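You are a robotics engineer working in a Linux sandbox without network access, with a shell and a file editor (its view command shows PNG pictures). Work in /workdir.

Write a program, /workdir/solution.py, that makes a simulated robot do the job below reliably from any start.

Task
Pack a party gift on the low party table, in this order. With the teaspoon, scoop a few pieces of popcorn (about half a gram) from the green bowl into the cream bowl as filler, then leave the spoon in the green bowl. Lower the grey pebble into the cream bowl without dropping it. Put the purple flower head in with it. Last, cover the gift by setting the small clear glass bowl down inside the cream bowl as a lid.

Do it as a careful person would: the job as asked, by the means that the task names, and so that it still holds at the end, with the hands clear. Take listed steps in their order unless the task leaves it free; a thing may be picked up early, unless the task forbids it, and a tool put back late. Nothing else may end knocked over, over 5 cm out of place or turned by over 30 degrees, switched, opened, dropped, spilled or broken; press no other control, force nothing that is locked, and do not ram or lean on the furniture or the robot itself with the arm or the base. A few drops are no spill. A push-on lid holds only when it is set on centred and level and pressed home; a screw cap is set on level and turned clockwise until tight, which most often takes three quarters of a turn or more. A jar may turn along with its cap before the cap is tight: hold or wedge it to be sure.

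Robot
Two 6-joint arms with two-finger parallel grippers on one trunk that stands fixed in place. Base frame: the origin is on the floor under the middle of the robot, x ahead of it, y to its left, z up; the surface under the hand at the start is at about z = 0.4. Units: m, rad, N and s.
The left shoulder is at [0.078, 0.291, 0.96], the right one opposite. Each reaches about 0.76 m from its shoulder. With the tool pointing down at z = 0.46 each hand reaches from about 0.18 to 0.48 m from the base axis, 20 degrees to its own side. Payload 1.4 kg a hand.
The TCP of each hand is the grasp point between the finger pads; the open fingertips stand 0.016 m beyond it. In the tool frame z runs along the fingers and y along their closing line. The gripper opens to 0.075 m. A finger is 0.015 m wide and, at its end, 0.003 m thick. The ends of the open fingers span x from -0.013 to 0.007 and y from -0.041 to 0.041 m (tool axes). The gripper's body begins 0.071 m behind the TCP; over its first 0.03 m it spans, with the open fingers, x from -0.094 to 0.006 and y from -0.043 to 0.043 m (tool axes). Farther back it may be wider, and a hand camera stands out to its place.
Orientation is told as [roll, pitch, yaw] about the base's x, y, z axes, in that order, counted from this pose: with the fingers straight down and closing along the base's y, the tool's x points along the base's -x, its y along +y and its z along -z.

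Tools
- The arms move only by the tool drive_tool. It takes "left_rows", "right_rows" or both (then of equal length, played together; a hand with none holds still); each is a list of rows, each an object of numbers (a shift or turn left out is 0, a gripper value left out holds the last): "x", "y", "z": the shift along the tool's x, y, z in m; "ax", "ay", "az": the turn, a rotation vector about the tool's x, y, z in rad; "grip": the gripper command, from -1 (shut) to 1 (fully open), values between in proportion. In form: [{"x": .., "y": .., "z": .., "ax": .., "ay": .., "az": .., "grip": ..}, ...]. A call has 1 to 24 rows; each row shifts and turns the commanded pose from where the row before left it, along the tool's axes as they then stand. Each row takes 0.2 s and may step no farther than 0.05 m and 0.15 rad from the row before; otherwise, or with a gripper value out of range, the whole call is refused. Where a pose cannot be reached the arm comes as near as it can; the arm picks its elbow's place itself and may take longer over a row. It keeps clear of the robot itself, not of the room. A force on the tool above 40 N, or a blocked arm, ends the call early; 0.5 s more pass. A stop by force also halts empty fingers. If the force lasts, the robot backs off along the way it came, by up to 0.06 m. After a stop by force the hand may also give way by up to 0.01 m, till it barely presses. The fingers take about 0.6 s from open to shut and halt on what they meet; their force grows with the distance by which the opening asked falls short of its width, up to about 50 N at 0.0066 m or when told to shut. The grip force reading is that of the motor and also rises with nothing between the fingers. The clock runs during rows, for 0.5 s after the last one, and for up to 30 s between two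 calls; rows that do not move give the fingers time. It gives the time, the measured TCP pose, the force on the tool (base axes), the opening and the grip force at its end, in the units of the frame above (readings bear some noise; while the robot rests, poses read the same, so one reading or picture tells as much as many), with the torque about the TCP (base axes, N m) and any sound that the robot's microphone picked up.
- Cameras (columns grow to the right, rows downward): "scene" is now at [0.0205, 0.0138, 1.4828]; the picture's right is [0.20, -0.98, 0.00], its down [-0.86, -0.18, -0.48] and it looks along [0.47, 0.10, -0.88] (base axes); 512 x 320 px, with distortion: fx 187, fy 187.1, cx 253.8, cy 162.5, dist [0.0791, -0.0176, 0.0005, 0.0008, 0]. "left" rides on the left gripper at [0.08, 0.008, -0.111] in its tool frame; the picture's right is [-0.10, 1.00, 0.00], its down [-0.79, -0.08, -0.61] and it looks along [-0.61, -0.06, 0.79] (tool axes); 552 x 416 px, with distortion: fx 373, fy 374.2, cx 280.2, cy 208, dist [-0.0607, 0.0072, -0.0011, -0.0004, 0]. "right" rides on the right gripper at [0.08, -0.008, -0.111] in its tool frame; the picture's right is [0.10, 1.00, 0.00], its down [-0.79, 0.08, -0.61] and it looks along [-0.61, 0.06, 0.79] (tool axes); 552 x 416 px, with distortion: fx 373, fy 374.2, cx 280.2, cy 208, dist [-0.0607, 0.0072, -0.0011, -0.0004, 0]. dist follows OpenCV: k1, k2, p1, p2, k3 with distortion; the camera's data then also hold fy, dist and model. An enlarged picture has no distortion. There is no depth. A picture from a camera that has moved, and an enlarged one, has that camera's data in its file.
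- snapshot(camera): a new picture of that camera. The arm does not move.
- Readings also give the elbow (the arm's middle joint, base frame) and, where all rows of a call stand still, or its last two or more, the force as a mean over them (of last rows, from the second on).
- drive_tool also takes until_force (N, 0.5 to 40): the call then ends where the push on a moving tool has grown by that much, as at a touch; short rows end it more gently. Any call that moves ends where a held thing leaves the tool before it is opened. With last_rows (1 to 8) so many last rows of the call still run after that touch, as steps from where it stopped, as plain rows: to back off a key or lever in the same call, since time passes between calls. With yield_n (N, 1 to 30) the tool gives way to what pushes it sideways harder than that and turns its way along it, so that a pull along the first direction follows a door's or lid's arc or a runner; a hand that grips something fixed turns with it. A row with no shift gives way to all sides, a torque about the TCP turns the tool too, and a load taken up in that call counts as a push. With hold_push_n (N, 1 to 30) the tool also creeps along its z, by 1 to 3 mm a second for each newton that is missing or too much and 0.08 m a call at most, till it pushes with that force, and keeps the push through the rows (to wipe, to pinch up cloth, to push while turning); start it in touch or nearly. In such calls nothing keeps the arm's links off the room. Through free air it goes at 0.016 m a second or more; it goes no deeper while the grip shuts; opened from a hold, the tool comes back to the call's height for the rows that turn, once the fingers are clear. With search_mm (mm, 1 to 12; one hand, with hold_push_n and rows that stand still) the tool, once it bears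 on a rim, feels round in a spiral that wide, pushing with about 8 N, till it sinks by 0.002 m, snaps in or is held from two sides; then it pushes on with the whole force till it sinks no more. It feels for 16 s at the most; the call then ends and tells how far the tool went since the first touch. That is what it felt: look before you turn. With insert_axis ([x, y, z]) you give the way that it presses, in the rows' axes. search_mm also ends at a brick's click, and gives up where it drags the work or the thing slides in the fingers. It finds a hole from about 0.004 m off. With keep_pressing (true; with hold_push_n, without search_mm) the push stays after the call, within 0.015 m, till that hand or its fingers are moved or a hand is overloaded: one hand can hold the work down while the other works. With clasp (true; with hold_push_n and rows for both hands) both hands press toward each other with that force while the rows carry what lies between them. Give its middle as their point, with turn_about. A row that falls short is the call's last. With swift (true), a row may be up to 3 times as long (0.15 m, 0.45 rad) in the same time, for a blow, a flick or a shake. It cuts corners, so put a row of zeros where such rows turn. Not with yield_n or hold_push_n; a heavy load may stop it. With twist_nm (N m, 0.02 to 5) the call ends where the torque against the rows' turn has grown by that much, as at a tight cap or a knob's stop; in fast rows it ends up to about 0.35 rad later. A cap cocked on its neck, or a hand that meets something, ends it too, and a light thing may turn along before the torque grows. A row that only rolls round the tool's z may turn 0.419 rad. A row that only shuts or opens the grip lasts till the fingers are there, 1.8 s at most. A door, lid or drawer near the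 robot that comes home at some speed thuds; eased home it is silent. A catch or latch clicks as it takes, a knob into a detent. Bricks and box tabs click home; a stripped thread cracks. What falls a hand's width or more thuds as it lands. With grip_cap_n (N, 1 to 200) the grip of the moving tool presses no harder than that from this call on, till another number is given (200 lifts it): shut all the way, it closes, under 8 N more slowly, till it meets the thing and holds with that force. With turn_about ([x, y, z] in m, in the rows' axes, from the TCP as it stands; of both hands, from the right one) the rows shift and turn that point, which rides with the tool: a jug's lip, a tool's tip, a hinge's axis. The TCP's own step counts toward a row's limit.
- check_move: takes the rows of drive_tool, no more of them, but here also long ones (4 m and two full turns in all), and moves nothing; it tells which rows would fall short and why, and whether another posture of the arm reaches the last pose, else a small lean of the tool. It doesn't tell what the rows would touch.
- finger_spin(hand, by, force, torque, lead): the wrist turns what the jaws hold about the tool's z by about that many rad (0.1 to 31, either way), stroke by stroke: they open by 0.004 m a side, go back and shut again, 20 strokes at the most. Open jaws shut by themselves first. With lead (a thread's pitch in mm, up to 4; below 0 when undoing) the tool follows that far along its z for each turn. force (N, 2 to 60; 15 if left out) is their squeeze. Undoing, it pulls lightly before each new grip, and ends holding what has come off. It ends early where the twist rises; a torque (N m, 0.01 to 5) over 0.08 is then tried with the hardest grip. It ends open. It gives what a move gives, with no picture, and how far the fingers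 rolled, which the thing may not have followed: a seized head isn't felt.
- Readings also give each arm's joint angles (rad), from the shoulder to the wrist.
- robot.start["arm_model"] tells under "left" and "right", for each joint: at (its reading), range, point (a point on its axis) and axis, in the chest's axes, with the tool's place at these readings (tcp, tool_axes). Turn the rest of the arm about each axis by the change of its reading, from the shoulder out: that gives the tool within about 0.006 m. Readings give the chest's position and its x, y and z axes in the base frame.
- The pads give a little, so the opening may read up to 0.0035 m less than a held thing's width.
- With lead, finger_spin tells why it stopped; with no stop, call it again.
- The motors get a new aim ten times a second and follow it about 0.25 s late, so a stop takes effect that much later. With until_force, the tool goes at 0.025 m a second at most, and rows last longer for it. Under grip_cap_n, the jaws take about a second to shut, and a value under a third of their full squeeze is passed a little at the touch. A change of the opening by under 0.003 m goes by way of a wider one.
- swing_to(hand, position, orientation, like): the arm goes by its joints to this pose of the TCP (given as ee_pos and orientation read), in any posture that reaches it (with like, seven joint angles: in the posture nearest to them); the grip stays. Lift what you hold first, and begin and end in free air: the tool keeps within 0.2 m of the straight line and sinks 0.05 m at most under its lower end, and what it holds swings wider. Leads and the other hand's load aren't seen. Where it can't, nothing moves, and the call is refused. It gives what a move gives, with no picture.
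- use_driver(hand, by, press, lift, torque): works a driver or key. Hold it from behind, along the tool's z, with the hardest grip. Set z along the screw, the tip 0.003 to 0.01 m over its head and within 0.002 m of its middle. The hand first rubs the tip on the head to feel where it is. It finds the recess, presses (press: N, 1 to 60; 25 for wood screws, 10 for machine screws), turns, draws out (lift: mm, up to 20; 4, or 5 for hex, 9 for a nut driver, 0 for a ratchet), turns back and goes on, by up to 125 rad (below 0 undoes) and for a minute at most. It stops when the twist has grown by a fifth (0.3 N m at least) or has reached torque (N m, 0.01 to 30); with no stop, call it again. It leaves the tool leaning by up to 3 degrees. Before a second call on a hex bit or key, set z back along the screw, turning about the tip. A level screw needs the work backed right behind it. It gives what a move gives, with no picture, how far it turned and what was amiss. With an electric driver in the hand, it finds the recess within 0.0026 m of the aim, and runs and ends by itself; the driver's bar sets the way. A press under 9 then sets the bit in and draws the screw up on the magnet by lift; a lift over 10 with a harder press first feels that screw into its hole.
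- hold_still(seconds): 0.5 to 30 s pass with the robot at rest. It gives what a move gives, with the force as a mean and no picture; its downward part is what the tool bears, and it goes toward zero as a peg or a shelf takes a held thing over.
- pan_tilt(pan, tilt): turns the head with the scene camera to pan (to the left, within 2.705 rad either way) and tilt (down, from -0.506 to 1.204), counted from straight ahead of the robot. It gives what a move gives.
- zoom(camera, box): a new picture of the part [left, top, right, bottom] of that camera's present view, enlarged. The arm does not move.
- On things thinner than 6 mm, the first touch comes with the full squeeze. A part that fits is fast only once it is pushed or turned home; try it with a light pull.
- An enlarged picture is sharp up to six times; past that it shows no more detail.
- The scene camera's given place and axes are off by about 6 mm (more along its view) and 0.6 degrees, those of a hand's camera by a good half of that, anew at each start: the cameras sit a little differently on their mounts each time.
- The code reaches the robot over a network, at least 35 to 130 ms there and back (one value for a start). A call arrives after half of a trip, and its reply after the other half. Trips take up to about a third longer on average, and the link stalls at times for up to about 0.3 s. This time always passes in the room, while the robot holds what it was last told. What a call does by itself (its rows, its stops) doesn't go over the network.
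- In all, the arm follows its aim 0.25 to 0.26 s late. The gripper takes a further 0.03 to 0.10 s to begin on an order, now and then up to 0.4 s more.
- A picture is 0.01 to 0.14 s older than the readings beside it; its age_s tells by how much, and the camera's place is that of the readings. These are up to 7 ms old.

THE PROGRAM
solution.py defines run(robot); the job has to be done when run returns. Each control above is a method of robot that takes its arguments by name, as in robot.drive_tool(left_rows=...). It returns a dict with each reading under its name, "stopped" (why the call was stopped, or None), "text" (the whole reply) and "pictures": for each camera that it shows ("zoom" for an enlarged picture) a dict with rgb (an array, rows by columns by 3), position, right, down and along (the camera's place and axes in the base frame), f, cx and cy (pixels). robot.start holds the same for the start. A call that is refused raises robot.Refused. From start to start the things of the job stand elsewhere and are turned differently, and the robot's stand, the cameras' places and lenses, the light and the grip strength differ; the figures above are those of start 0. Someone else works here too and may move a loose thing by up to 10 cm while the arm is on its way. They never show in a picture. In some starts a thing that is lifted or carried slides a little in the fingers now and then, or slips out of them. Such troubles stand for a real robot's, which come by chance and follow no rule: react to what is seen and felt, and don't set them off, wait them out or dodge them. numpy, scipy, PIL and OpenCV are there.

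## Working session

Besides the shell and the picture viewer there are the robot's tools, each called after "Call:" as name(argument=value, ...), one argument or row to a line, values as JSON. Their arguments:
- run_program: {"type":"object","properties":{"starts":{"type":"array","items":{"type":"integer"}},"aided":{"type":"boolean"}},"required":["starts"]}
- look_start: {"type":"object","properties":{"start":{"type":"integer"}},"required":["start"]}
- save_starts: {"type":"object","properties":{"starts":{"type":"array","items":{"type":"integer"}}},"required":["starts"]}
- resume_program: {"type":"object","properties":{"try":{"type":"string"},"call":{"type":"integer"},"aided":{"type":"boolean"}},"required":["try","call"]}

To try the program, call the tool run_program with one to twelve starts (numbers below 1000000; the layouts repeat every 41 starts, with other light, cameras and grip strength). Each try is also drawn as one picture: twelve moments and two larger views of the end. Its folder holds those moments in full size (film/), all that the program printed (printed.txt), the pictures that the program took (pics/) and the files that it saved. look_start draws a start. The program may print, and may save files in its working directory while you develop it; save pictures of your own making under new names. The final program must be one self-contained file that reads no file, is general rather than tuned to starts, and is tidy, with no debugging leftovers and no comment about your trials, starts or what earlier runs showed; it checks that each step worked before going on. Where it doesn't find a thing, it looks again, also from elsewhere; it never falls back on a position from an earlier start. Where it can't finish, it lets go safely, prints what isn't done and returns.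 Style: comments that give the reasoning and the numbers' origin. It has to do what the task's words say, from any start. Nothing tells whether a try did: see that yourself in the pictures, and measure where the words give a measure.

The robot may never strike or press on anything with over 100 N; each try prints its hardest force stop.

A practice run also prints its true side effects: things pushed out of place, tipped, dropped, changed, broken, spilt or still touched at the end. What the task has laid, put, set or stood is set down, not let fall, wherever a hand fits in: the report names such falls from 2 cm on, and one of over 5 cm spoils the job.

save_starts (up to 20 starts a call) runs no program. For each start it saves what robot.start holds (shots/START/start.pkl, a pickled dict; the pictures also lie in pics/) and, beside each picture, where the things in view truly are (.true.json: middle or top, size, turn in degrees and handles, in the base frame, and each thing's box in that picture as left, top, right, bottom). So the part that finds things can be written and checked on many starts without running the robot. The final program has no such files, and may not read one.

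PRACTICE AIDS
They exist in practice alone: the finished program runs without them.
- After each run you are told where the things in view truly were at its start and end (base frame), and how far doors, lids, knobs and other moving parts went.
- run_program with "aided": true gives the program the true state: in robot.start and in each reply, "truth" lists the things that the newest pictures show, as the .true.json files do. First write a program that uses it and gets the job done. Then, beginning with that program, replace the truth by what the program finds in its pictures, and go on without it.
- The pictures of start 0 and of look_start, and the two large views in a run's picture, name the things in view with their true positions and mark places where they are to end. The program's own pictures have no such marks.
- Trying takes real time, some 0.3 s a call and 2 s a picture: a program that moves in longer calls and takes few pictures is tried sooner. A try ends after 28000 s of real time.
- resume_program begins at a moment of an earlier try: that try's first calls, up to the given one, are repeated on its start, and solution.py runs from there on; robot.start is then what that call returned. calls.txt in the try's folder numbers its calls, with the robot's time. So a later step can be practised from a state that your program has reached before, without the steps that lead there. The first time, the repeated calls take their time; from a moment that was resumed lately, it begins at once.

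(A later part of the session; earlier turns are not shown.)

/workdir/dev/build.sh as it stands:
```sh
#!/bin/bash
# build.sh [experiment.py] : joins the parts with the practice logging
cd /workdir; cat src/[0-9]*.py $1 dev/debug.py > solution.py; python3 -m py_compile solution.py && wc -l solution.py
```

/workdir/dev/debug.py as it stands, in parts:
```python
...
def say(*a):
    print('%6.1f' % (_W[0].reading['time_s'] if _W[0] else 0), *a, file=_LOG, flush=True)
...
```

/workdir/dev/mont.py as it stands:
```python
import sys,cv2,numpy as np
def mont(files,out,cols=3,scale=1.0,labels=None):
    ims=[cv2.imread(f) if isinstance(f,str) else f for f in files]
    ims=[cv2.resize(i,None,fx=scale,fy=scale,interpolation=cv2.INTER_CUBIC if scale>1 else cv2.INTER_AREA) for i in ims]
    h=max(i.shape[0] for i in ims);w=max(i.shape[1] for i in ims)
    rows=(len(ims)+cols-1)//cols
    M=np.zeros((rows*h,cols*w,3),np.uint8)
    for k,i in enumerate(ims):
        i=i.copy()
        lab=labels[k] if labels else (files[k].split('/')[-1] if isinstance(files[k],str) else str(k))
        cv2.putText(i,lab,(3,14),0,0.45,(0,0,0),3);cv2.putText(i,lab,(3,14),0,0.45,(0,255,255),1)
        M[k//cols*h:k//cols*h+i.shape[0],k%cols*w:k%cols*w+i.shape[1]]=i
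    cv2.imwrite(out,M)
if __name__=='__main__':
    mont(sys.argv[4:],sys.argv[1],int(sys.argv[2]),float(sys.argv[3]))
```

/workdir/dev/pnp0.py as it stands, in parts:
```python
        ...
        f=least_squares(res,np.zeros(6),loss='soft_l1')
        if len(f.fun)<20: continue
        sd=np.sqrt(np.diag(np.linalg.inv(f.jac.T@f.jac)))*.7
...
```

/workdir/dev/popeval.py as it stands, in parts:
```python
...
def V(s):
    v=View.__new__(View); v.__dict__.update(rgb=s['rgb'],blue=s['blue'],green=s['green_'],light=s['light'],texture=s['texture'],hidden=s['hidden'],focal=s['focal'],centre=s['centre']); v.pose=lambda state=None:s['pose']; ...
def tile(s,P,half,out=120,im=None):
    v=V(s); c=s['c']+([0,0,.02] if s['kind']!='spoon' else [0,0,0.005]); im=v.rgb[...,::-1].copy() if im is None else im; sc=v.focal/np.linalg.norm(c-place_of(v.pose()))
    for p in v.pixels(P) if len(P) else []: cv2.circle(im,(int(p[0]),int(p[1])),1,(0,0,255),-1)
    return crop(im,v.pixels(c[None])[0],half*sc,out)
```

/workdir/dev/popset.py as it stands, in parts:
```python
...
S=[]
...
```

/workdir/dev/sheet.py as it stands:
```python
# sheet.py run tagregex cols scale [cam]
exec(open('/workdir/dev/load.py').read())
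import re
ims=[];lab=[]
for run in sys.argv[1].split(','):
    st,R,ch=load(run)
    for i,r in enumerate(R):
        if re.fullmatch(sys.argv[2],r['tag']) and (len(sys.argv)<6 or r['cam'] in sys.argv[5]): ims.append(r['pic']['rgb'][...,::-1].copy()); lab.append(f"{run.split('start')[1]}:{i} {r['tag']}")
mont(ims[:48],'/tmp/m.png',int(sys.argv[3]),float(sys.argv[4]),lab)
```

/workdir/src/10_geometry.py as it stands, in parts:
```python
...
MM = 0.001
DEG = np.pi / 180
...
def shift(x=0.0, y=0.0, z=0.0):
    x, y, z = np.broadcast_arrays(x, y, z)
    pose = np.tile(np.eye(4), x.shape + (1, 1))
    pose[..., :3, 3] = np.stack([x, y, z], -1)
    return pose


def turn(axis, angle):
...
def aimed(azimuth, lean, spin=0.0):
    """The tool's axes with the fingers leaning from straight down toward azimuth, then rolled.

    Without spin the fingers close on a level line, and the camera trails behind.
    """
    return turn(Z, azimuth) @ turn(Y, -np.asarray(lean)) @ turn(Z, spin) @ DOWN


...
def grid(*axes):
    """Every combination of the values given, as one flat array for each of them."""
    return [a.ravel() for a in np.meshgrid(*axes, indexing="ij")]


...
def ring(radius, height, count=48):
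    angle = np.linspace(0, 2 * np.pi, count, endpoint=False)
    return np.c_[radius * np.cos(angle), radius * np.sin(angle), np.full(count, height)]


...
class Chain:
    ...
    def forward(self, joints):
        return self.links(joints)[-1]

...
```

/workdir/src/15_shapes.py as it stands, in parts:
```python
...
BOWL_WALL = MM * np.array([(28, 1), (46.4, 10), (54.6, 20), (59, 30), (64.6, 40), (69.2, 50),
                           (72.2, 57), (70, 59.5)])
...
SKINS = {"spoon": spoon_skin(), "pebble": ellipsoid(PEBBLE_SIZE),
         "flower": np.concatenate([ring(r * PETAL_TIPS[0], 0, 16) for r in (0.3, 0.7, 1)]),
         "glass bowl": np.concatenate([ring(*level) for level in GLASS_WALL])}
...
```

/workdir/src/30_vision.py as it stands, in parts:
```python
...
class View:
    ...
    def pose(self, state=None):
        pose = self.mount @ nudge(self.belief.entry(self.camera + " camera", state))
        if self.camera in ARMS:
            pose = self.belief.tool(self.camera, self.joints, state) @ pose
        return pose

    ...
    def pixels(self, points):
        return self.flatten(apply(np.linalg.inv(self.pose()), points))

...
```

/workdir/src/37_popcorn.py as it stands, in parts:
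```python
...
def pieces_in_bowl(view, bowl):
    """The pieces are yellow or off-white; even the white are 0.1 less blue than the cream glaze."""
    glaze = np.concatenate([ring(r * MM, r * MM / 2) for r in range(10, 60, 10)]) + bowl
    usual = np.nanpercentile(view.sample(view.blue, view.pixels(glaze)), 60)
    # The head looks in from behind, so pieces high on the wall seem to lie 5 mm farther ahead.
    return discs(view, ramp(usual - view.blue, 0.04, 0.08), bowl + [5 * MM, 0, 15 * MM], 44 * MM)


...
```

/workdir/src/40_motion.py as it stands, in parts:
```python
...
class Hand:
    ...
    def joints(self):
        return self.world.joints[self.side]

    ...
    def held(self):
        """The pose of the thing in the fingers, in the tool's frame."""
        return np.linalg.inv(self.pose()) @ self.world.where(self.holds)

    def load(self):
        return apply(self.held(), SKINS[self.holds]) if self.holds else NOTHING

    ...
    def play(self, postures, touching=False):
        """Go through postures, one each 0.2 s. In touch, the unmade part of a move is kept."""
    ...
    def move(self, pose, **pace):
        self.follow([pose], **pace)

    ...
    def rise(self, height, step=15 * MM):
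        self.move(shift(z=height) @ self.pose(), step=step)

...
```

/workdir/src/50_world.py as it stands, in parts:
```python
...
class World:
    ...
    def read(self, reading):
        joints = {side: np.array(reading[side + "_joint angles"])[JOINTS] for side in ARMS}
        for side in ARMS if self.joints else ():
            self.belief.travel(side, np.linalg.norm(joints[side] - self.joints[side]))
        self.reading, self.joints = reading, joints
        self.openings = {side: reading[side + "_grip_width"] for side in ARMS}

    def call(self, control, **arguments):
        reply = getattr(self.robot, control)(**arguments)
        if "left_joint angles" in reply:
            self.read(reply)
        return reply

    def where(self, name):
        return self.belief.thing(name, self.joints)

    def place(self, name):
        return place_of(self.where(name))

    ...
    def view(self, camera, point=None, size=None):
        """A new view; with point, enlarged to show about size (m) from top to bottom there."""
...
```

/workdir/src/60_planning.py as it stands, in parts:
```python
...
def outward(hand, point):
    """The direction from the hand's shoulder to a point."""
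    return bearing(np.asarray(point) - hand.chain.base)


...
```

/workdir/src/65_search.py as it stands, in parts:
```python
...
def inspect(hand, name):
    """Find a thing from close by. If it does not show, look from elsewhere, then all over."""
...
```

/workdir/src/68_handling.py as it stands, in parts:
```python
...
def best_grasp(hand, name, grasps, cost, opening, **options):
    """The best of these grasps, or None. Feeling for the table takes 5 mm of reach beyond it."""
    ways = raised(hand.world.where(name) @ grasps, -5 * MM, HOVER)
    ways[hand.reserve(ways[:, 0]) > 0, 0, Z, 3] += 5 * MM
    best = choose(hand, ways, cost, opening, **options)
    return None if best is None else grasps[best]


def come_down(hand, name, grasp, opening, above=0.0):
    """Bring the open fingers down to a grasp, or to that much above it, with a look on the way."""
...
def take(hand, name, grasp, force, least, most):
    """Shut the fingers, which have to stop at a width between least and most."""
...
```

View /tmp/m.png

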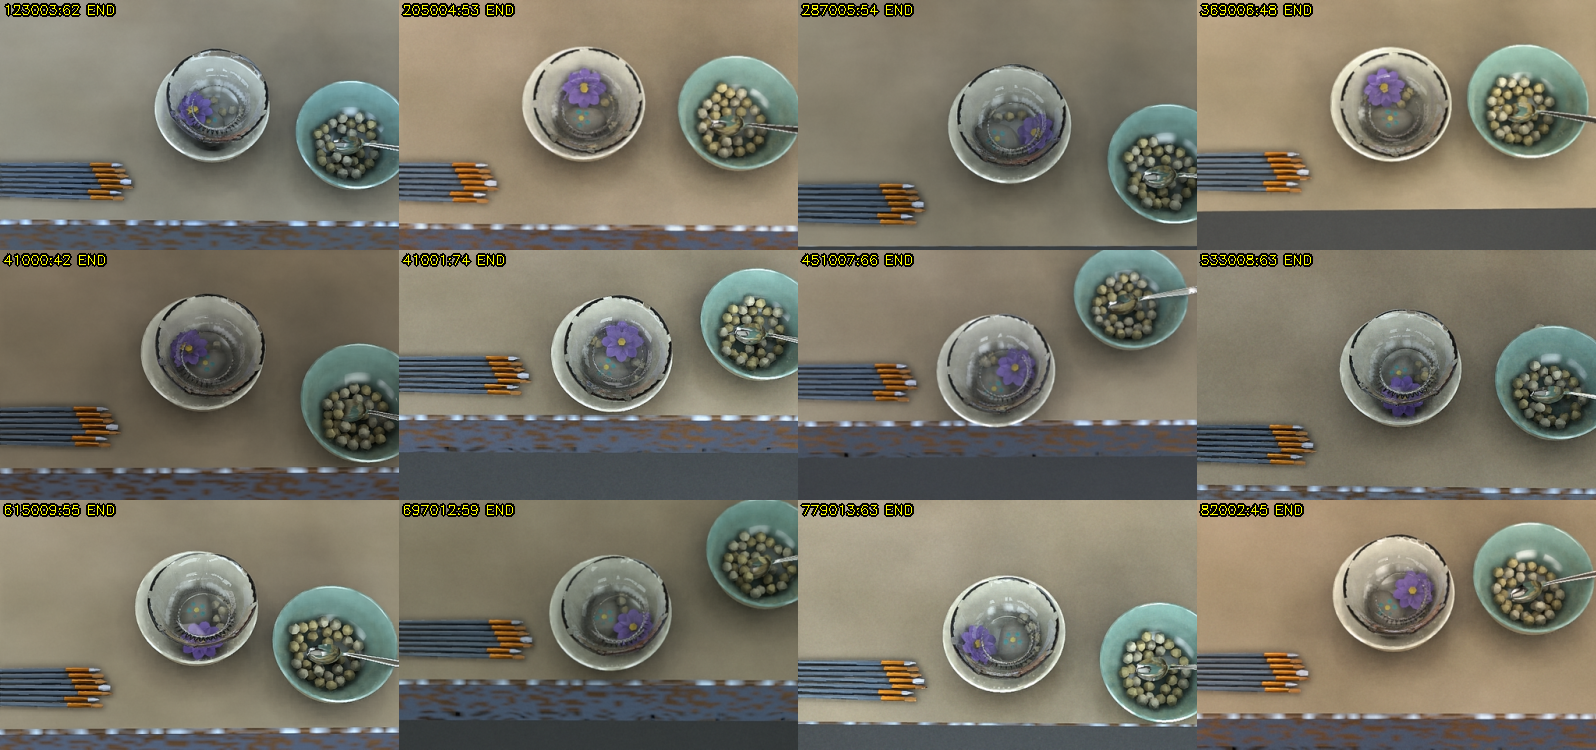

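```bash
cd /workdir; python3 dev/sheet.py 030_start533008 '.*popcorn_on_spoon|END|.*popcorn_in_cream' 4 0.78 2>&1 | tail -3; cat dev/exp8.py | cut -c1-220
```

```text
def spill(world):
    hand = world.hands["right"]; take_spoon(hand); hand.travel(showing_pose(hand)); total = 0
    g = world.place("green bowl"); real = world.where("cream bowl")
    for k in range(9):
        go_through_green(hand, SCOOP); n = len(popcorn_on_spoon(hand)); total += n
        world.belief.put("cream bowl", shift(g[0] - 0.06, g[1] - 0.15, TABLE), ON_TABLE)
        way = pouring_way(hand); world.belief.put("cream bowl", real, ON_TABLE)
        carry_level(hand, way[0]); hand.follow(way[1:], step=8 * MM, swing=5 * DEG); hand.follow(way[-2::-1]); carry_level(hand, showing_pose(hand))
    leave_spoon(world); world.tag = 'end'; world.view("scene", g + [0, -0.08, 0], 0.3); print('total', total)
STEPS = [STEPS[0], (spill, 'spill')]
```

View /tmp/m.png

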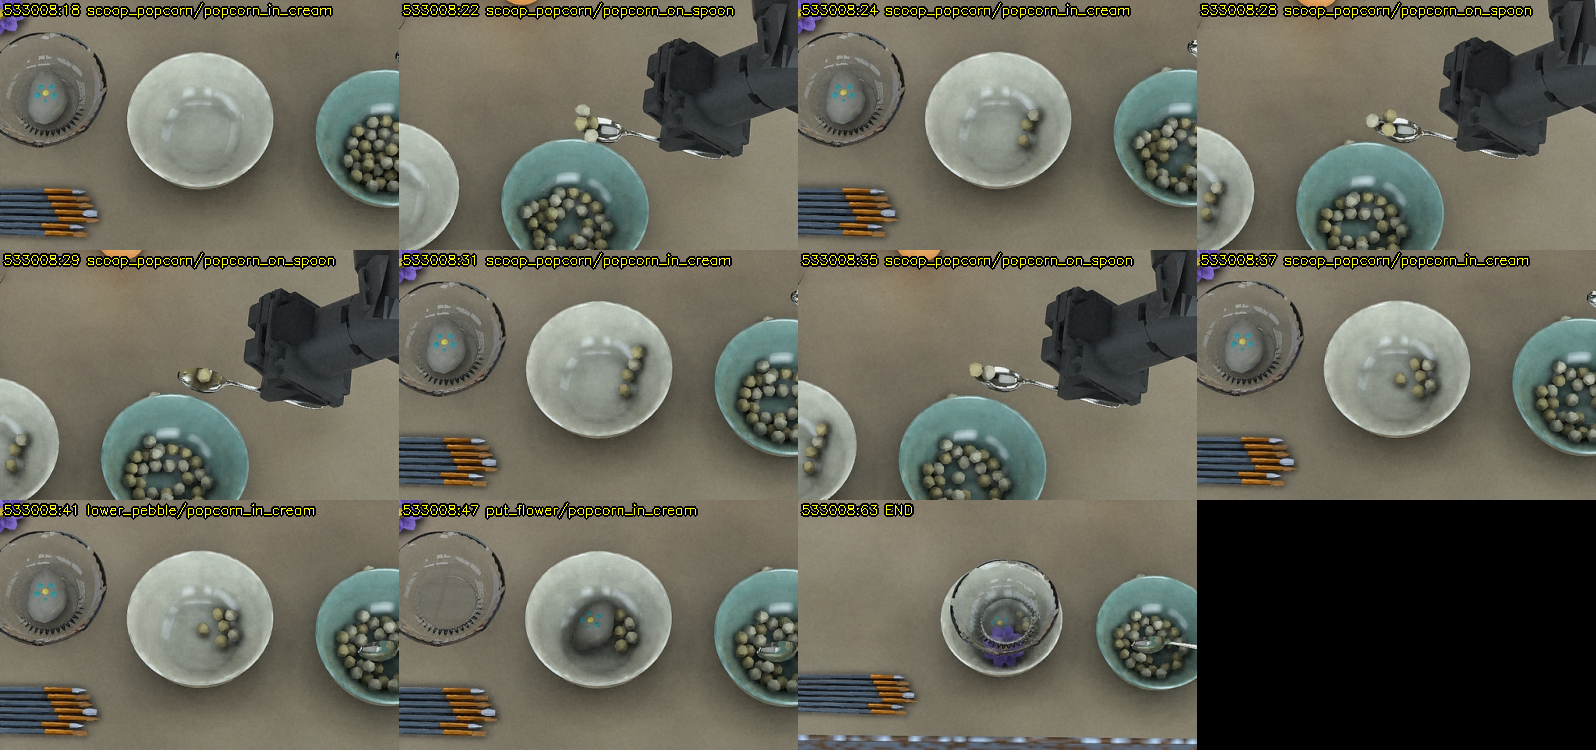

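```bash
cd /workdir; grep -l -i -E "weigh|mean force" dev/*.py; ls dev; python3 - <<'E'
import pickle,numpy as np
D=pickle.load(open('runs/030_start41000/drv.pkl','rb'))
print(len(D)); print(D[5][2]); print([k for d in D for k in d[2] if 'mean' in k][:3])
for d in D:
    m={k:v for k,v in d[2].items() if 'mean' in k}
    if m: print(m, d[2]['right_ft_force']); break
E
grep -n -i "hold_still" runs/030_start41000/calls.txt | head -2
```

```text
dev/debug.py
ba.py
ba2.py
base0.py
base1.py
build.sh
common.py
cream_labels.pkl
debug.py
ed.py
ends.py
evl.py
exp1.py
exp2.py
exp3.py
exp4.py
exp5.py
exp6.py
exp7.py
exp8.py
exp9.py
kin.py
lane.py
layouts.pkl
lg.sh
load.py
mock.py
mont.py
moves.py
plan.py
pnp0.py
pop.py
popeval.py
popset.py
sheet.py
spoon_labels.pkl
sum.py
tab.py
tab2.py
166
{'stopped': None, 'time_s': 14.7, 'left_ee_pos': [0.4002, -0.001, 0.6518], 'left_orientation': [0.0, -0.002, -0.726], 'left_ft_force': [-0.5, 1.5, 1.7], 'left_grip_width': 0.075, 'left_gripper_force': 0.0, 'right_ee_pos': [0.3305, -0.4601, 0.7007], 'right_orientation': [0.002, 0.0, -0.499], 'right_ft_force': [-0.1, -1.0, -3.4], 'right_grip_width': 0.075, 'right_gripper_force': 0.0}
['left_mean force', 'right_mean force', 'left_mean force']
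{'left_mean force': [2.09, 0.96, -1.86], 'right_mean force': [-0.36, -0.28, -2.19]} [-0.7, -0.7, -1.7]
13:13 15.7 s hold_still
16:16 18.7 s hold_still
```

```bash
cd /workdir; cat > dev/exp10.py <<'E'


SKINS["green bowl"] = np.concatenate([ring(*level) for level in BOWL_WALL])
def weigh(hand, q, label, cycles):
    w = hand.world; d = np.array([0.04, 0.04, -0.04, 0.04, 0.04, 0.04]); out = []
    for k in range(cycles):
        pair = []
        for s in (1, -1):
            hand.play(np.linspace(hand.aim, q + s * d, 6)[1:], touching=True)
            hand.play(np.linspace(q + s * d, q, 13)[1:], touching=True)
            w.call("hold_still", seconds=1.0)
            r = w.call("hold_still", seconds=6)
            pair.append(r["right_mean force"] + r["left_mean force"])
        out.append(pair); say('WEIGH', label, k, pair, hand.joints * 1e3)
    m = np.mean(out, 1)
    print(label, 'Fz', ' '.join('%.3f' % v for v in m[:, 2]), 'mean', ' '.join('%.3f' % v for v in m[1:].mean(0)))
def spill(world):
    hand = world.hands["right"]; name = "green bowl"
    inspect(hand, name); world.tag = 'count'; world.view("right", world.place(name) + [0, 0, 0.015], 0.11); world.tag = ''
    aside, spin = grid(np.arange(-90, 91, 10) * DEG, np.array([-90, 90]) * DEG)
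    way = outward(hand, world.place(name)) + aside
    grasps = turn(Z, way) @ shift(-62.5 * MM, 0, 41 * MM) @ aimed(0.0, 25 * DEG, spin) @ shift(z=-16 * MM)
    grasp = best_grasp(hand, name, grasps, 0.3 * abs(aside) + 0.01 * spin, 28 * MM, ignore=[name])
    come_down(hand, name, grasp, 28 * MM); take(hand, name, grasp, 200, 1.0 * MM, 10 * MM)
    hand.rise(0.25, step=10 * MM)
    p = hand.pose(); hand.move(shift(0.47 - p[0, 3], -0.29 - p[1, 3]) @ p, step=10 * MM)
    q = hand.joints.copy(); held = hand.held(); rng = np.random.default_rng(0)
    Q = q + rng.uniform(-1, 1, (40000, 6)) * [0.1, 0.5, 0.6, 2, 1.6, 3.5]
    Q = Q[np.all((Q > hand.low + 0.1) & (Q < hand.high - 0.1), 1)]
    B = hand.chain.forward(Q) @ held
    ok = (B[:, 2, 2] < -0.6) & (B[:, 2, 3] > 0.65) & (B[:, 0, 3] > 0.42)
    dump = Q[ok][np.linalg.norm(Q[ok] - q, axis=1).argmin()]; say('DUMP', q * 100, dump * 100)
    def go(a): hand.play(np.linspace(hand.aim, a, int(abs(a - hand.aim).max() / 0.07) + 3)[1:], touching=True)
    def look(tag): world.tag = tag; world.view("scene", world.place(name), 0.25); world.tag = ''
    look('held'); weigh(hand, q, 'full', 5)
    go(q + 0.15 * (dump - q)); go(q); weigh(hand, q, 'full again', 5); look('held')
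    go(dump); world.call("hold_still", seconds=2); look('held'); go(q); look('held')
    weigh(hand, q, 'empty', 5)
    go(dump); go(q); weigh(hand, q, 'empty again', 5); look('held')
STEPS = [STEPS[0], (spill, 'weigh')]
E
dev/build.sh dev/exp10.py
```

```text
2341 solution.py
```

Call:
run_program(
  starts=[0],
  aided=true,
)

```text
start 0: the program ran to its end; ended at 62 s after 48 calls; force stops 0; side effects: snack bowl was pushed out of place; snack bowl is still touched; picture: runs/031_start0/film.png
truly, at the start (base frame, m): teaspoon middle [0.565, -0.366, 0.407], turned -56.0 degrees; snack bowl middle [0.381, -0.201, 0.431], turned -22.0 degrees; snack bowl middle [0.445, -0.019, 0.431], turned 3.0 degrees; painted pebble middle [0.491, 0.139, 0.416], turned 180.0 degrees; fresh flower head middle [0.463, 0.27, 0.406], turned -59.0 degrees; glass rinse bowl middle [0.49, 0.14, 0.42], turned 180.0 degrees; fine paint brush middle [0.363, 0.169, 0.403], turned -1.0 degrees; fine paint brush middle [0.371, 0.171, 0.403], turned -1.0 degrees; fine paint brush middle [0.378, 0.173, 0.403], turned 0.0 degrees; fine paint brush middle [0.385, 0.175, 0.403], turned 0.0 degrees; fine paint brush middle [0.392, 0.177, 0.403], turned 0.0 degrees; fine paint brush middle [0.356, 0.177, 0.403], turned -1.0 degrees; fine paint brush middle [0.349, 0.175, 0.403], turned -1.0 degrees; flameless candle middle [0.723, -0.166, 0.473], turned -30.0 degrees; candle switch middle [0.709, -0.192, 0.424], slid to 0.009 (shut 0.0, open 0.009); flip lid middle [0.81, -0.208, 0.548], turned to -0.0 degrees (shut 0.0, open 150.0)
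truly, at the end (base frame, m): teaspoon middle [0.565, -0.366, 0.407], turned -56.0 degrees; snack bowl middle [0.529, -0.247, 0.689], turned -27.0 degrees; snack bowl middle [0.445, -0.019, 0.431], turned 3.0 degrees; painted pebble middle [0.491, 0.139, 0.416], turned 180.0 degrees; fresh flower head middle [0.463, 0.27, 0.406], turned -59.0 degrees; glass rinse bowl middle [0.49, 0.14, 0.42], turned 180.0 degrees; flameless candle middle [0.723, -0.166, 0.473], turned -30.0 degrees; candle switch middle [0.709, -0.192, 0.424], slid to 0.009 (shut 0.0, open 0.009); flip lid middle [0.81, -0.208, 0.548], turned to -0.0 degrees (shut 0.0, open 150.0); flip lid middle [0.816, -0.242, 0.548], turned to -0.0 degrees (shut 0.0, open 150.0); flip lid middle [0.831, -0.272, 0.548], turned to -0.0 degrees (shut 0.0, open 150.0); paint bottle middle [0.809, -0.209, 0.497], turned 149.0 degrees; paint bottle middle [0.816, -0.242, 0.497], turned 142.0 degrees; flip lid middle [0.844, -0.217, 0.548], turned to -0.0 degrees (shut 0.0, open 150.0); fine paint brush middle [0.356, 0.177, 0.403], turned -1.0 degrees; fine paint brush middle [0.349, 0.175, 0.403], turned -1.0 degrees
truly, parts that move: candle switch slides from 0 (shut) to 9 (open) mm: 9 at the start, 9 to 9 on the way, 9 at the end; flip lid turns from 0 (shut) to 150 (open) degrees: -0 at the start, -0 to -0 on the way, -0 at the end; flip lid turns from 0 (shut) to 150 (open) degrees: -0 at the start, -0 to -0 on the way, -0 at the end; flip lid turns from 0 (shut) to 150 (open) degrees: -0 at the start, -0 to -0 on the way, -0 at the end; flip lid turns from 0 (shut) to 150 (open) degrees: -0 at the start, -0 to -0 on the way, -0 at the end; flip lid turns from 0 (shut) to 150 (open) degrees: -0 at the start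, -0 to -0 on the way, -0 at the end; flip lid turns from 0 (shut) to 150 (open) degrees: -0 at the start, -0 to -0 on the way, -0 at the end
CRASH     if h.holds and t['name'] == _NAMES[h.holds]:
                                ~~~~~~^^^^^^^^^
KeyError: 'green bowl'
```

```bash
cd /workdir; sed -i "s/t\['name'\] == _NAMES\[h.holds\]/t['name'] == _NAMES.get(h.holds)/" dev/debug.py; dev/build.sh dev/exp10.py; grep -E "DUMP|grip" runs/031_start0/log.txt | tail -3
```

```text
2341 solution.py
  42.0 r grip 28 cap 200 -> 28.1 0.1
  50.1 r grip 0 cap 200 -> 3.5 49.8
  61.5 DUMP [-14.8  84.6 187.1  15.7 130.9  79.4] [-14.8  42.7 137.7 -75.9 151.9 -41.5]
```

Call:
run_program(
  starts=[0],
  aided=true,
)

```text
start 0: the program ran to its end; ended at 595 s after 223 calls; force stops 0; side effects: spilled 7 ml or g; snack bowl was pushed out of place; snack bowl is still touched; something was spilt; picture: runs/032_start0/film.png
truly, at the start (base frame, m): teaspoon middle [0.565, -0.366, 0.407], turned -56.0 degrees; snack bowl middle [0.381, -0.201, 0.431], turned -22.0 degrees; snack bowl middle [0.445, -0.019, 0.431], turned 3.0 degrees; painted pebble middle [0.491, 0.139, 0.416], turned 180.0 degrees; fresh flower head middle [0.463, 0.27, 0.406], turned -59.0 degrees; glass rinse bowl middle [0.49, 0.14, 0.42], turned 180.0 degrees; fine paint brush middle [0.363, 0.169, 0.403], turned -1.0 degrees; fine paint brush middle [0.371, 0.171, 0.403], turned -1.0 degrees; fine paint brush middle [0.378, 0.173, 0.403], turned 0.0 degrees; fine paint brush middle [0.385, 0.175, 0.403], turned 0.0 degrees; fine paint brush middle [0.392, 0.177, 0.403], turned 0.0 degrees; fine paint brush middle [0.356, 0.177, 0.403], turned -1.0 degrees; fine paint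 brush middle [0.349, 0.175, 0.403], turned -1.0 degrees; flameless candle middle [0.723, -0.166, 0.473], turned -30.0 degrees; candle switch middle [0.709, -0.192, 0.424], slid to 0.009 (shut 0.0, open 0.009); flip lid middle [0.81, -0.208, 0.548], turned to -0.0 degrees (shut 0.0, open 150.0)
truly, at the end (base frame, m): teaspoon middle [0.565, -0.366, 0.407], turned -56.0 degrees; snack bowl middle [0.543, -0.247, 0.678], turned -27.0 degrees; snack bowl middle [0.445, -0.019, 0.431], turned 3.0 degrees; painted pebble middle [0.491, 0.139, 0.416], turned 180.0 degrees; fresh flower head middle [0.463, 0.27, 0.406], turned -59.0 degrees; glass rinse bowl middle [0.49, 0.14, 0.42], turned 180.0 degrees; flameless candle middle [0.723, -0.166, 0.473], turned -30.0 degrees; candle switch middle [0.709, -0.192, 0.424], slid to 0.009 (shut 0.0, open 0.009); flip lid middle [0.81, -0.208, 0.548], turned to -0.0 degrees (shut 0.0, open 150.0); flip lid middle [0.816, -0.242, 0.548], turned to -0.0 degrees (shut 0.0, open 150.0); flip lid middle [0.831, -0.272, 0.548], turned to -0.0 degrees (shut 0.0, open 150.0); paint bottle middle [0.809, -0.209, 0.497], turned 149.0 degrees; paint bottle middle [0.816, -0.242, 0.497], turned 142.0 degrees; flip lid middle [0.844, -0.217, 0.548], turned to -0.0 degrees (shut 0.0, open 150.0); paint bottle middle [0.831, -0.272, 0.497], turned 131.0 degrees; flip lid middle [0.857, -0.3, 0.548], turned to -0.0 degrees (shut 0.0, open 150.0)
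truly, parts that move: candle switch slides from 0 (shut) to 9 (open) mm: 9 at the start, 9 to 9 on the way, 9 at the end; flip lid turns from 0 (shut) to 150 (open) degrees: -0 at the start, -0 to -0 on the way, -0 at the end; flip lid turns from 0 (shut) to 150 (open) degrees: -0 at the start, -0 to -0 on the way, -0 at the end; flip lid turns from 0 (shut) to 150 (open) degrees: -0 at the start, -0 to -0 on the way, -0 at the end; flip lid turns from 0 (shut) to 150 (open) degrees: -0 at the start, -0 to -0 on the way, -0 at the end; flip lid turns from 0 (shut) to 150 (open) degrees: -0 at the start, -0 to -0 on the way, -0 at the end; flip lid turns from 0 (shut) to 150 (open) degrees: -0 at the start, -0 to -0 on the way, -0 at the end; flip lid turns from 0 (shut) to 150 (open) degrees: -0 at the start, -0 to -0 on the way, -0 at the end
full Fz -2.620 -2.500 -2.355 -2.580 -2.500 mean 0.097 -0.054 -2.484 0.631 0.279 -0.950
full again Fz -2.615 -2.490 -2.545 -2.330 -2.420 mean 0.061 -0.021 -2.446 0.334 0.240 -0.440
empty Fz -2.400 -2.460 -2.420 -2.470 -2.445 mean 0.050 -0.001 -2.449 0.103 0.065 -0.131
empty again Fz -2.435 -2.500 -2.550 -2.445 -2.515 mean 0.010 0.044 -2.502 0.049 0.046 -0.081
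The gift is packed.
```

```bash
cd /workdir; python3 - <<'E'
exec(open('/workdir/dev/load.py').read())
st,R,ch=load('032_start0')
a=[r['pic']['rgb'][...,::-1].copy() for r in R if r['tag']=='count'][0]
cv2.imwrite('/tmp/c.png',cv2.resize(a,None,fx=2,fy=2,interpolation=cv2.INTER_CUBIC))
E
python3 dev/sheet.py 032_start0 'held|END' 3 0.9
```

```text
(no output)
```

View /tmp/c.png

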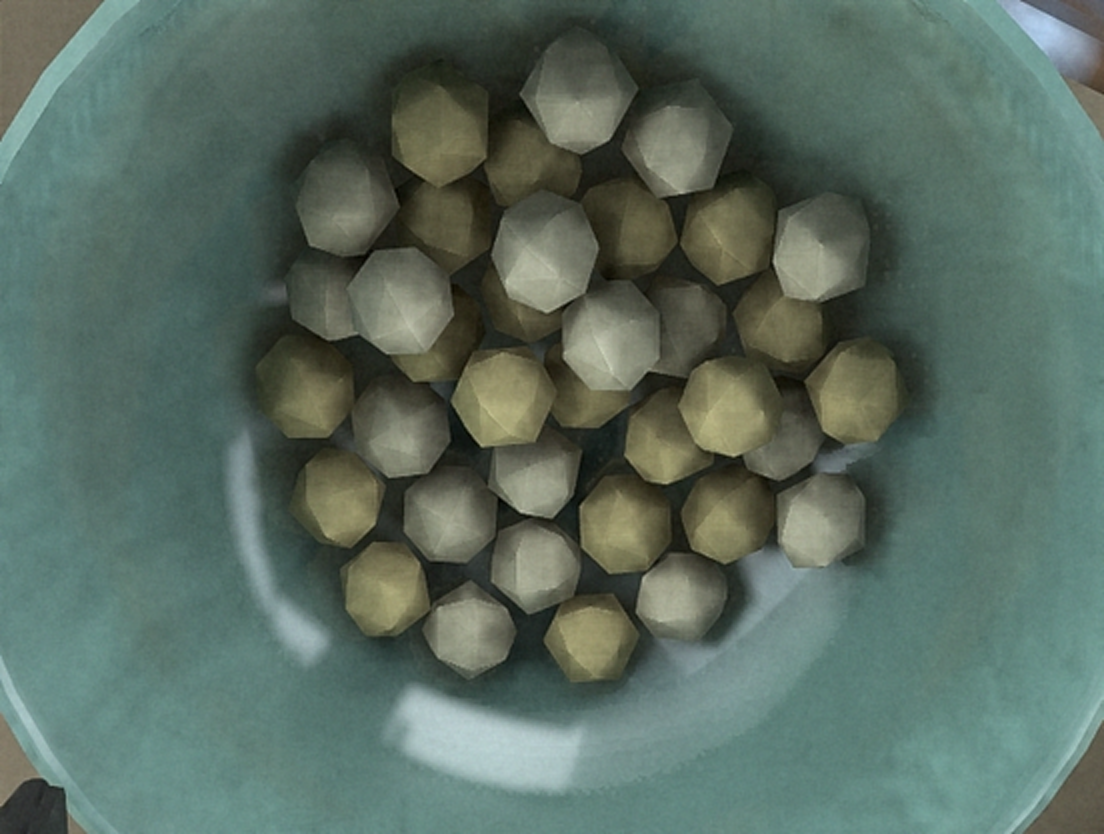

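View /tmp/m.png

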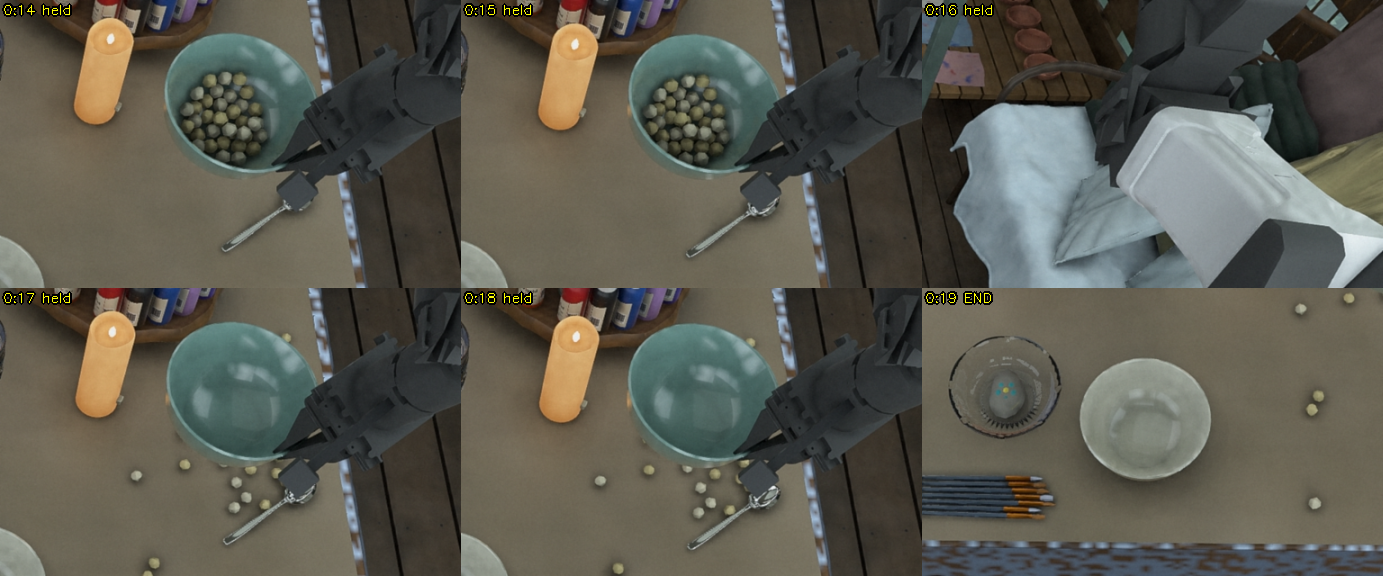

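```bash
cd /workdir; cat dev/popset.py dev/popeval.py dev/pop.py dev/mont.py | cut -c1-240; python3 - <<'E'
import pickle
for f in ('cream','spoon'):
    L=pickle.load(open(f'dev/{f}_labels.pkl','rb')); print(f,type(L),len(L), (list(L.items()) if isinstance(L,dict) else L)[:3])
E
du -sh runs; grep -l total runs/*/printed.txt | xargs tail -n2 | head -12
```

```text
# gathers the count pictures of all runs into one pickle of small crops
exec(open('/workdir/dev/load.py').read())
S=[]
for f in sorted(glob.glob('/workdir/runs/0*_start*')):
    if not os.path.exists(f+'/log.pkl') or int(f.split('/')[-1][:3])<12: continue
    try: st,R,ch=load(f)
    except Exception as e: continue
    for i,r in enumerate(R):
        if not r['tag'].endswith(('popcorn_in_cream','popcorn_on_spoon')) or r['cam']!='scene' or 'papers' not in r: continue
        try:
            w=world_of(f,i); v=view_of(f,i); v.belief=w.belief
            if r['tag'].endswith('cream'):
                w.see(v,'cream bowl'); c=w.place('cream bowl'); kind='cream'+('P' if w.is_over(w.place('pebble'),'cream bowl') else '')
            else: c=apply(w.where('spoon'),SPOON_CUP[None])[0]; kind='spoon'
        except Exception as e: print(f,i,e); continue
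        S.append(dict(kind=kind,name=f.split('/')[-1].replace('_start','/')[1:]+':%d'%i,c=c,green=w.place('green bowl'),pose=v.pose(),rgb=v.rgb,blue=v.blue,green_=v.green,light=v.light,texture=v.texture,hidden=v.hidden,focal=v.focal,centre=
pickle.dump(S,open('/tmp/popset.pkl','wb')); import collections; print(collections.Counter(s['kind'] for s in S))
exec(open('/workdir/dev/load.py').read())
S=pickle.load(open('/tmp/popset.pkl','rb'))
def V(s):
    v=View.__new__(View); v.__dict__.update(rgb=s['rgb'],blue=s['blue'],green=s['green_'],light=s['light'],texture=s['texture'],hidden=s['hidden'],focal=s['focal'],centre=s['centre']); v.pose=lambda state=None:s['pose']; return v
def tile(s,P,half,out=120,im=None):
    v=V(s); c=s['c']+([0,0,.02] if s['kind']!='spoon' else [0,0,0.005]); im=v.rgb[...,::-1].copy() if im is None else im; sc=v.focal/np.linalg.norm(c-place_of(v.pose()))
    for p in v.pixels(P) if len(P) else []: cv2.circle(im,(int(p[0]),int(p[1])),1,(0,0,255),-1)
    return crop(im,v.pixels(c[None])[0],half*sc,out)
# pop.py run[,run] : popcorn counts, drawn
exec(open('/workdir/dev/load.py').read())
ims=[];lab=[]
for run in sys.argv[1].split(','):
    st,R,ch=load(run); last=None
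    for i,r in enumerate(R):
        if not r['tag'].endswith(('popcorn_in_cream','popcorn_on_spoon')) or r['cam']!='scene': continue
        if len(sys.argv)>2 and sys.argv[2] not in r['tag']: continue
        w=world_of(run,i); v=view_of(run,i); v.belief=w.belief
        if r['tag'].endswith('cream'):
            w.see(v,'cream bowl'); c=w.place('cream bowl'); P=pieces_in_bowl(v,c); c=c+[0,0,.02]; half=.055
        else:
            c=apply(w.where('spoon'),SPOON_CUP[None])[0]; P=pieces_on_spoon(v,c); half=.04
        if len(P)==0 and 'cream' in r['tag'] and last is None: last=0; continue
        im=v.rgb[...,::-1].copy(); s=v.focal/np.linalg.norm(c-place_of(v.pose()))
        for p in v.pixels(P) if len(P) else []: cv2.circle(im,(int(p[0]),int(p[1])),1,(0,0,255),-1)
        ims.append(crop(im,v.pixels(c[None])[0],half*s,190)); lab.append(f"{run.split('start')[1]}:{i} n={len(P)}")
mont(ims[:64],'/tmp/m.png',8,1.0,lab)
import sys,cv2,numpy as np
def mont(files,out,cols=3,scale=1.0,labels=None):
    ims=[cv2.imread(f) if isinstance(f,str) else f for f in files]
    ims=[cv2.resize(i,None,fx=scale,fy=scale,interpolation=cv2.INTER_CUBIC if scale>1 else cv2.INTER_AREA) for i in ims]
    h=max(i.shape[0] for i in ims);w=max(i.shape[1] for i in ims)
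    rows=(len(ims)+cols-1)//cols
    M=np.zeros((rows*h,cols*w,3),np.uint8)
    for k,i in enumerate(ims):
        i=i.copy()
        lab=labels[k] if labels else (files[k].split('/')[-1] if isinstance(files[k],str) else str(k))
        cv2.putText(i,lab,(3,14),0,0.45,(0,0,0),3);cv2.putText(i,lab,(3,14),0,0.45,(0,255,255),1)
        M[k//cols*h:k//cols*h+i.shape[0],k%cols*w:k%cols*w+i.shape[1]]=i
    cv2.imwrite(out,M)
if __name__=='__main__':
    mont(sys.argv[4:],sys.argv[1],int(sys.argv[2]),float(sys.argv[3]))
cream <class 'list'> 108 [0, 2, 5]
spoon <class 'list'> 84 [3, 3, 0]
5.3G	runs
total 13
The gift is packed.
```

```bash
cd /workdir; time python3 dev/popset.py 2>&1 | tail -3; cat > /tmp/a.py <<'E'
exec(open('/workdir/dev/popeval.py').read())
kind,first,n=sys.argv[1],int(sys.argv[2]),int(sys.argv[3])
T=[s for s in S if s['kind']==kind]; ims=[];lab=[]
for k,s in enumerate(T):
    P=(pieces_on_spoon if kind=='spoon' else pieces_in_bowl)(V(s),s['c']); s['P']=P
print(len(T), np.bincount([len(s['P']) for s in T]))
for k,s in list(enumerate(T))[first:first+n]:
    ims.append(tile(s,s['P'],0.036 if kind=='spoon' else 0.052,130)); lab.append(f"{k} n{len(s['P'])}")
mont(ims,'/tmp/m.png',12,1,lab)
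E
python3 /tmp/a.py spoon 140 96
```

```text
real	1m39.334s
user	0m50.196s
sys	0m20.277s
Traceback (most recent call last):
  File "/tmp/a.py", line 1, in <module>
    exec(open('/workdir/dev/popeval.py').read())
    ~~~~^^^^^^^^^^^^^^^^^^^^^^^^^^^^^^^^^^^^^^^^
  File "<string>", line 2, in <module>
EOFError: Ran out of input
```

View /tmp/m.png

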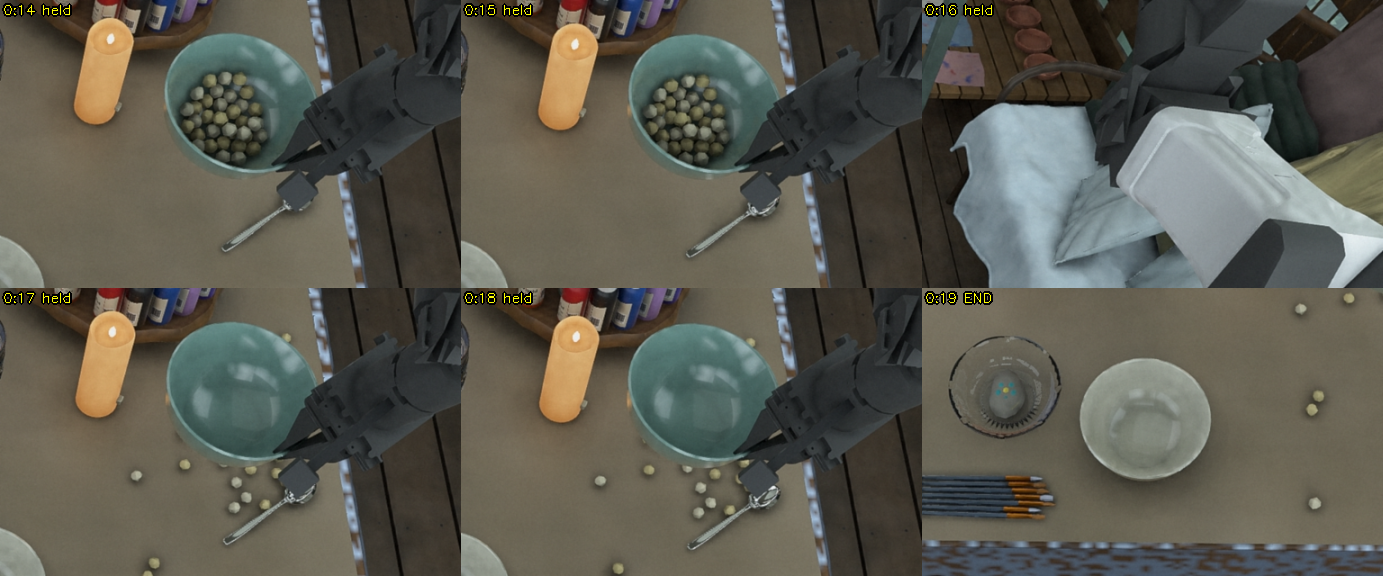

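```bash
cd /workdir; python3 - <<'E'
s=open('dev/popset.py').read()
i=s.index("        S.append(dict(")
s=s[:i]+'''        p=np.int32(v.pixels(c[None])[0]); x0,y0=np.maximum(p-140,0); C=lambda m:m[y0:y0+280,x0:x0+280].copy()
        S.append(dict(kind=kind,name=f.split('/')[-1].replace('_start','/')[1:]+':%d'%i,c=c,green=w.place('green bowl'),pose=v.pose(),rgb=C(v.rgb),blue=C(v.blue).astype('f2'),green_=C(v.green).astype('f2'),light=C(v.light).astype('f2'),texture=C(v.texture).astype('f2'),hidden=C(v.hidden),focal=v.focal,centre=v.centre-[x0,y0],spoon=w.where('spoon')))
pickle.dump(S,open('/tmp/popset.pkl','wb')); import collections; print(collections.Counter(s['kind'] for s in S))
'''
open('dev/popset.py','w').write(s.replace("<12: continue","<20: continue"))
s=open('dev/popeval.py').read()
for k in ('blue','green_','light','texture'): s=s.replace(f"=s['{k}']",f"=np.float32(s['{k}'])")
open('dev/popeval.py','w').write(s)
E
free -g | head -2; time python3 dev/popset.py 2>&1 | tail -3; python3 /tmp/a.py spoon 0 96
```

```text
               total        used        free      shared  buff/cache   available
Mem:               3           0           1           0           1           3
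Counter({'cream': 278, 'spoon': 172, 'creamP': 60})
172 [25 45 41 32 21  8]
real	0m44.270s
user	0m40.513s
sys	0m2.291s
```

View /tmp/m.png

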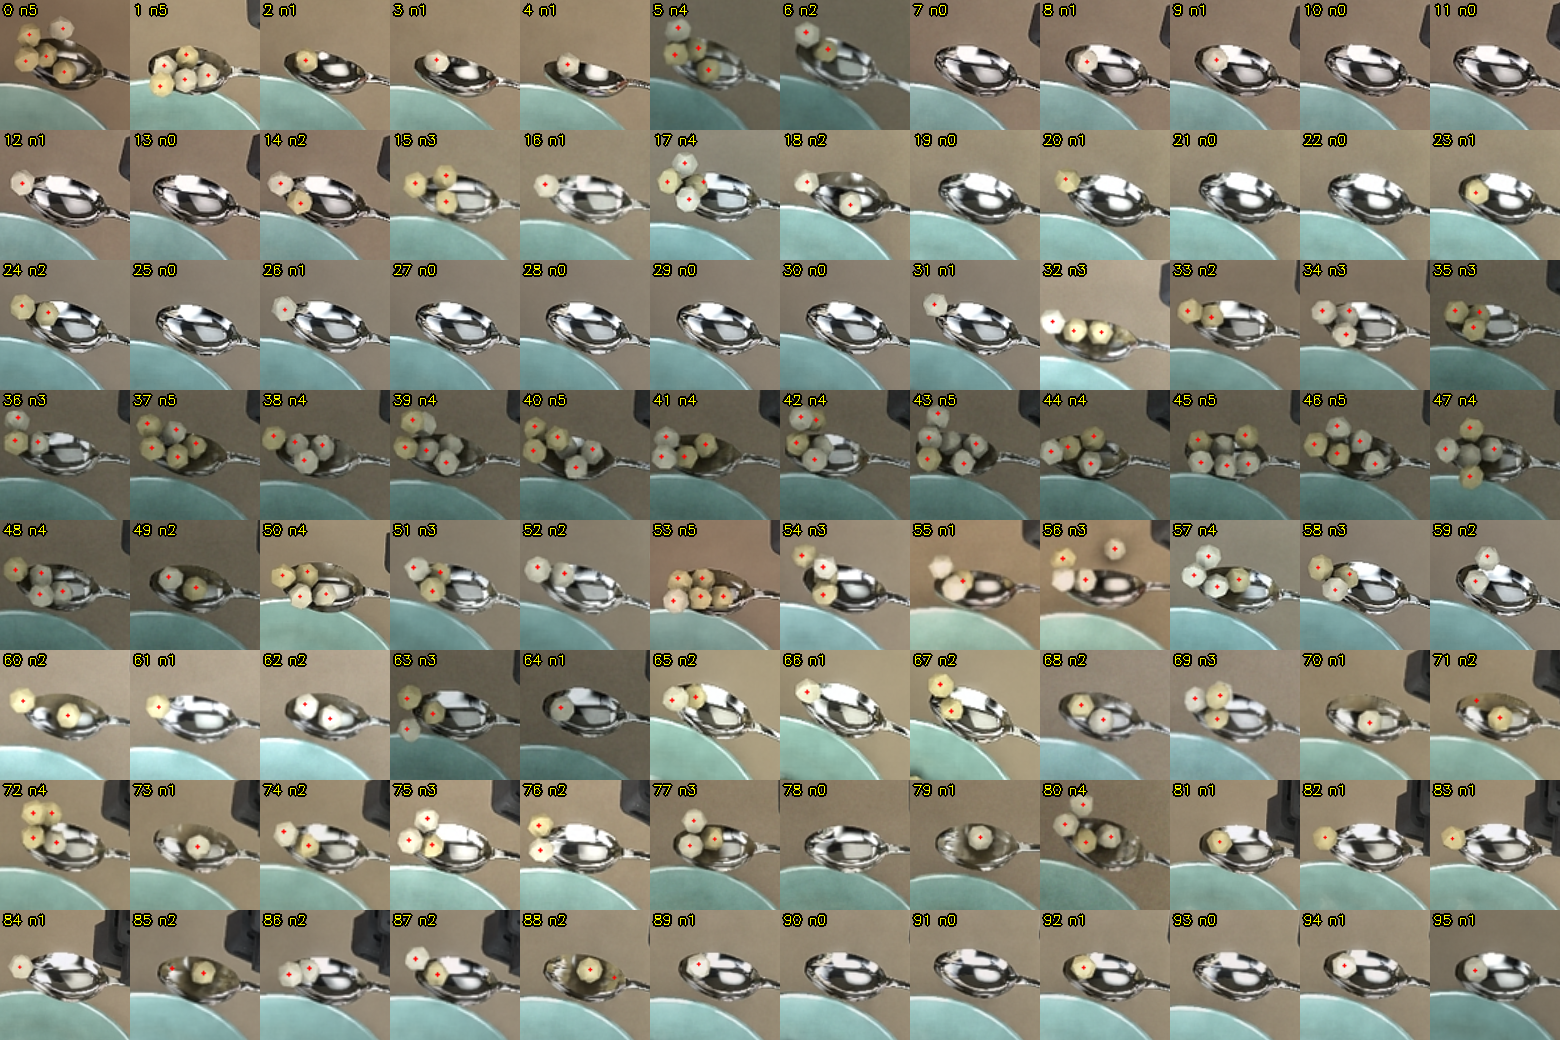

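```bash
cd /workdir; python3 /tmp/a.py spoon 96 96; cp /tmp/m.png /tmp/m1.png; cat > /tmp/b.py <<'E'
exec(open('/workdir/dev/popeval.py').read())
T=[s for s in S if s['kind']=='cream']; ims=[];lab=[]; last=None
for k,s in enumerate(T):
    P=pieces_in_bowl(V(s),s['c']); run=s['name'].split(':')[0]
    same=last is not None and last[0]==run and len(last[1])==len(P) and (len(P)==0 or abs(np.sort(last[1][:,0])-np.sort(P[:,0])).max()<0.003)
    first=last is None or last[0]!=run; last=(run,P)
    if (same and len(P)!=3) or (first and len(P)==0): continue
    ims.append(tile(s,P,0.052,130)); lab.append(f"{k} n{len(P)}")
print(len(ims)); a=int(sys.argv[1]); mont(ims[a:a+96],'/tmp/m.png',12,1,lab[a:a+96])
E
python3 /tmp/b.py 0
```

```text
172 [25 45 41 32 21  8]
152
```

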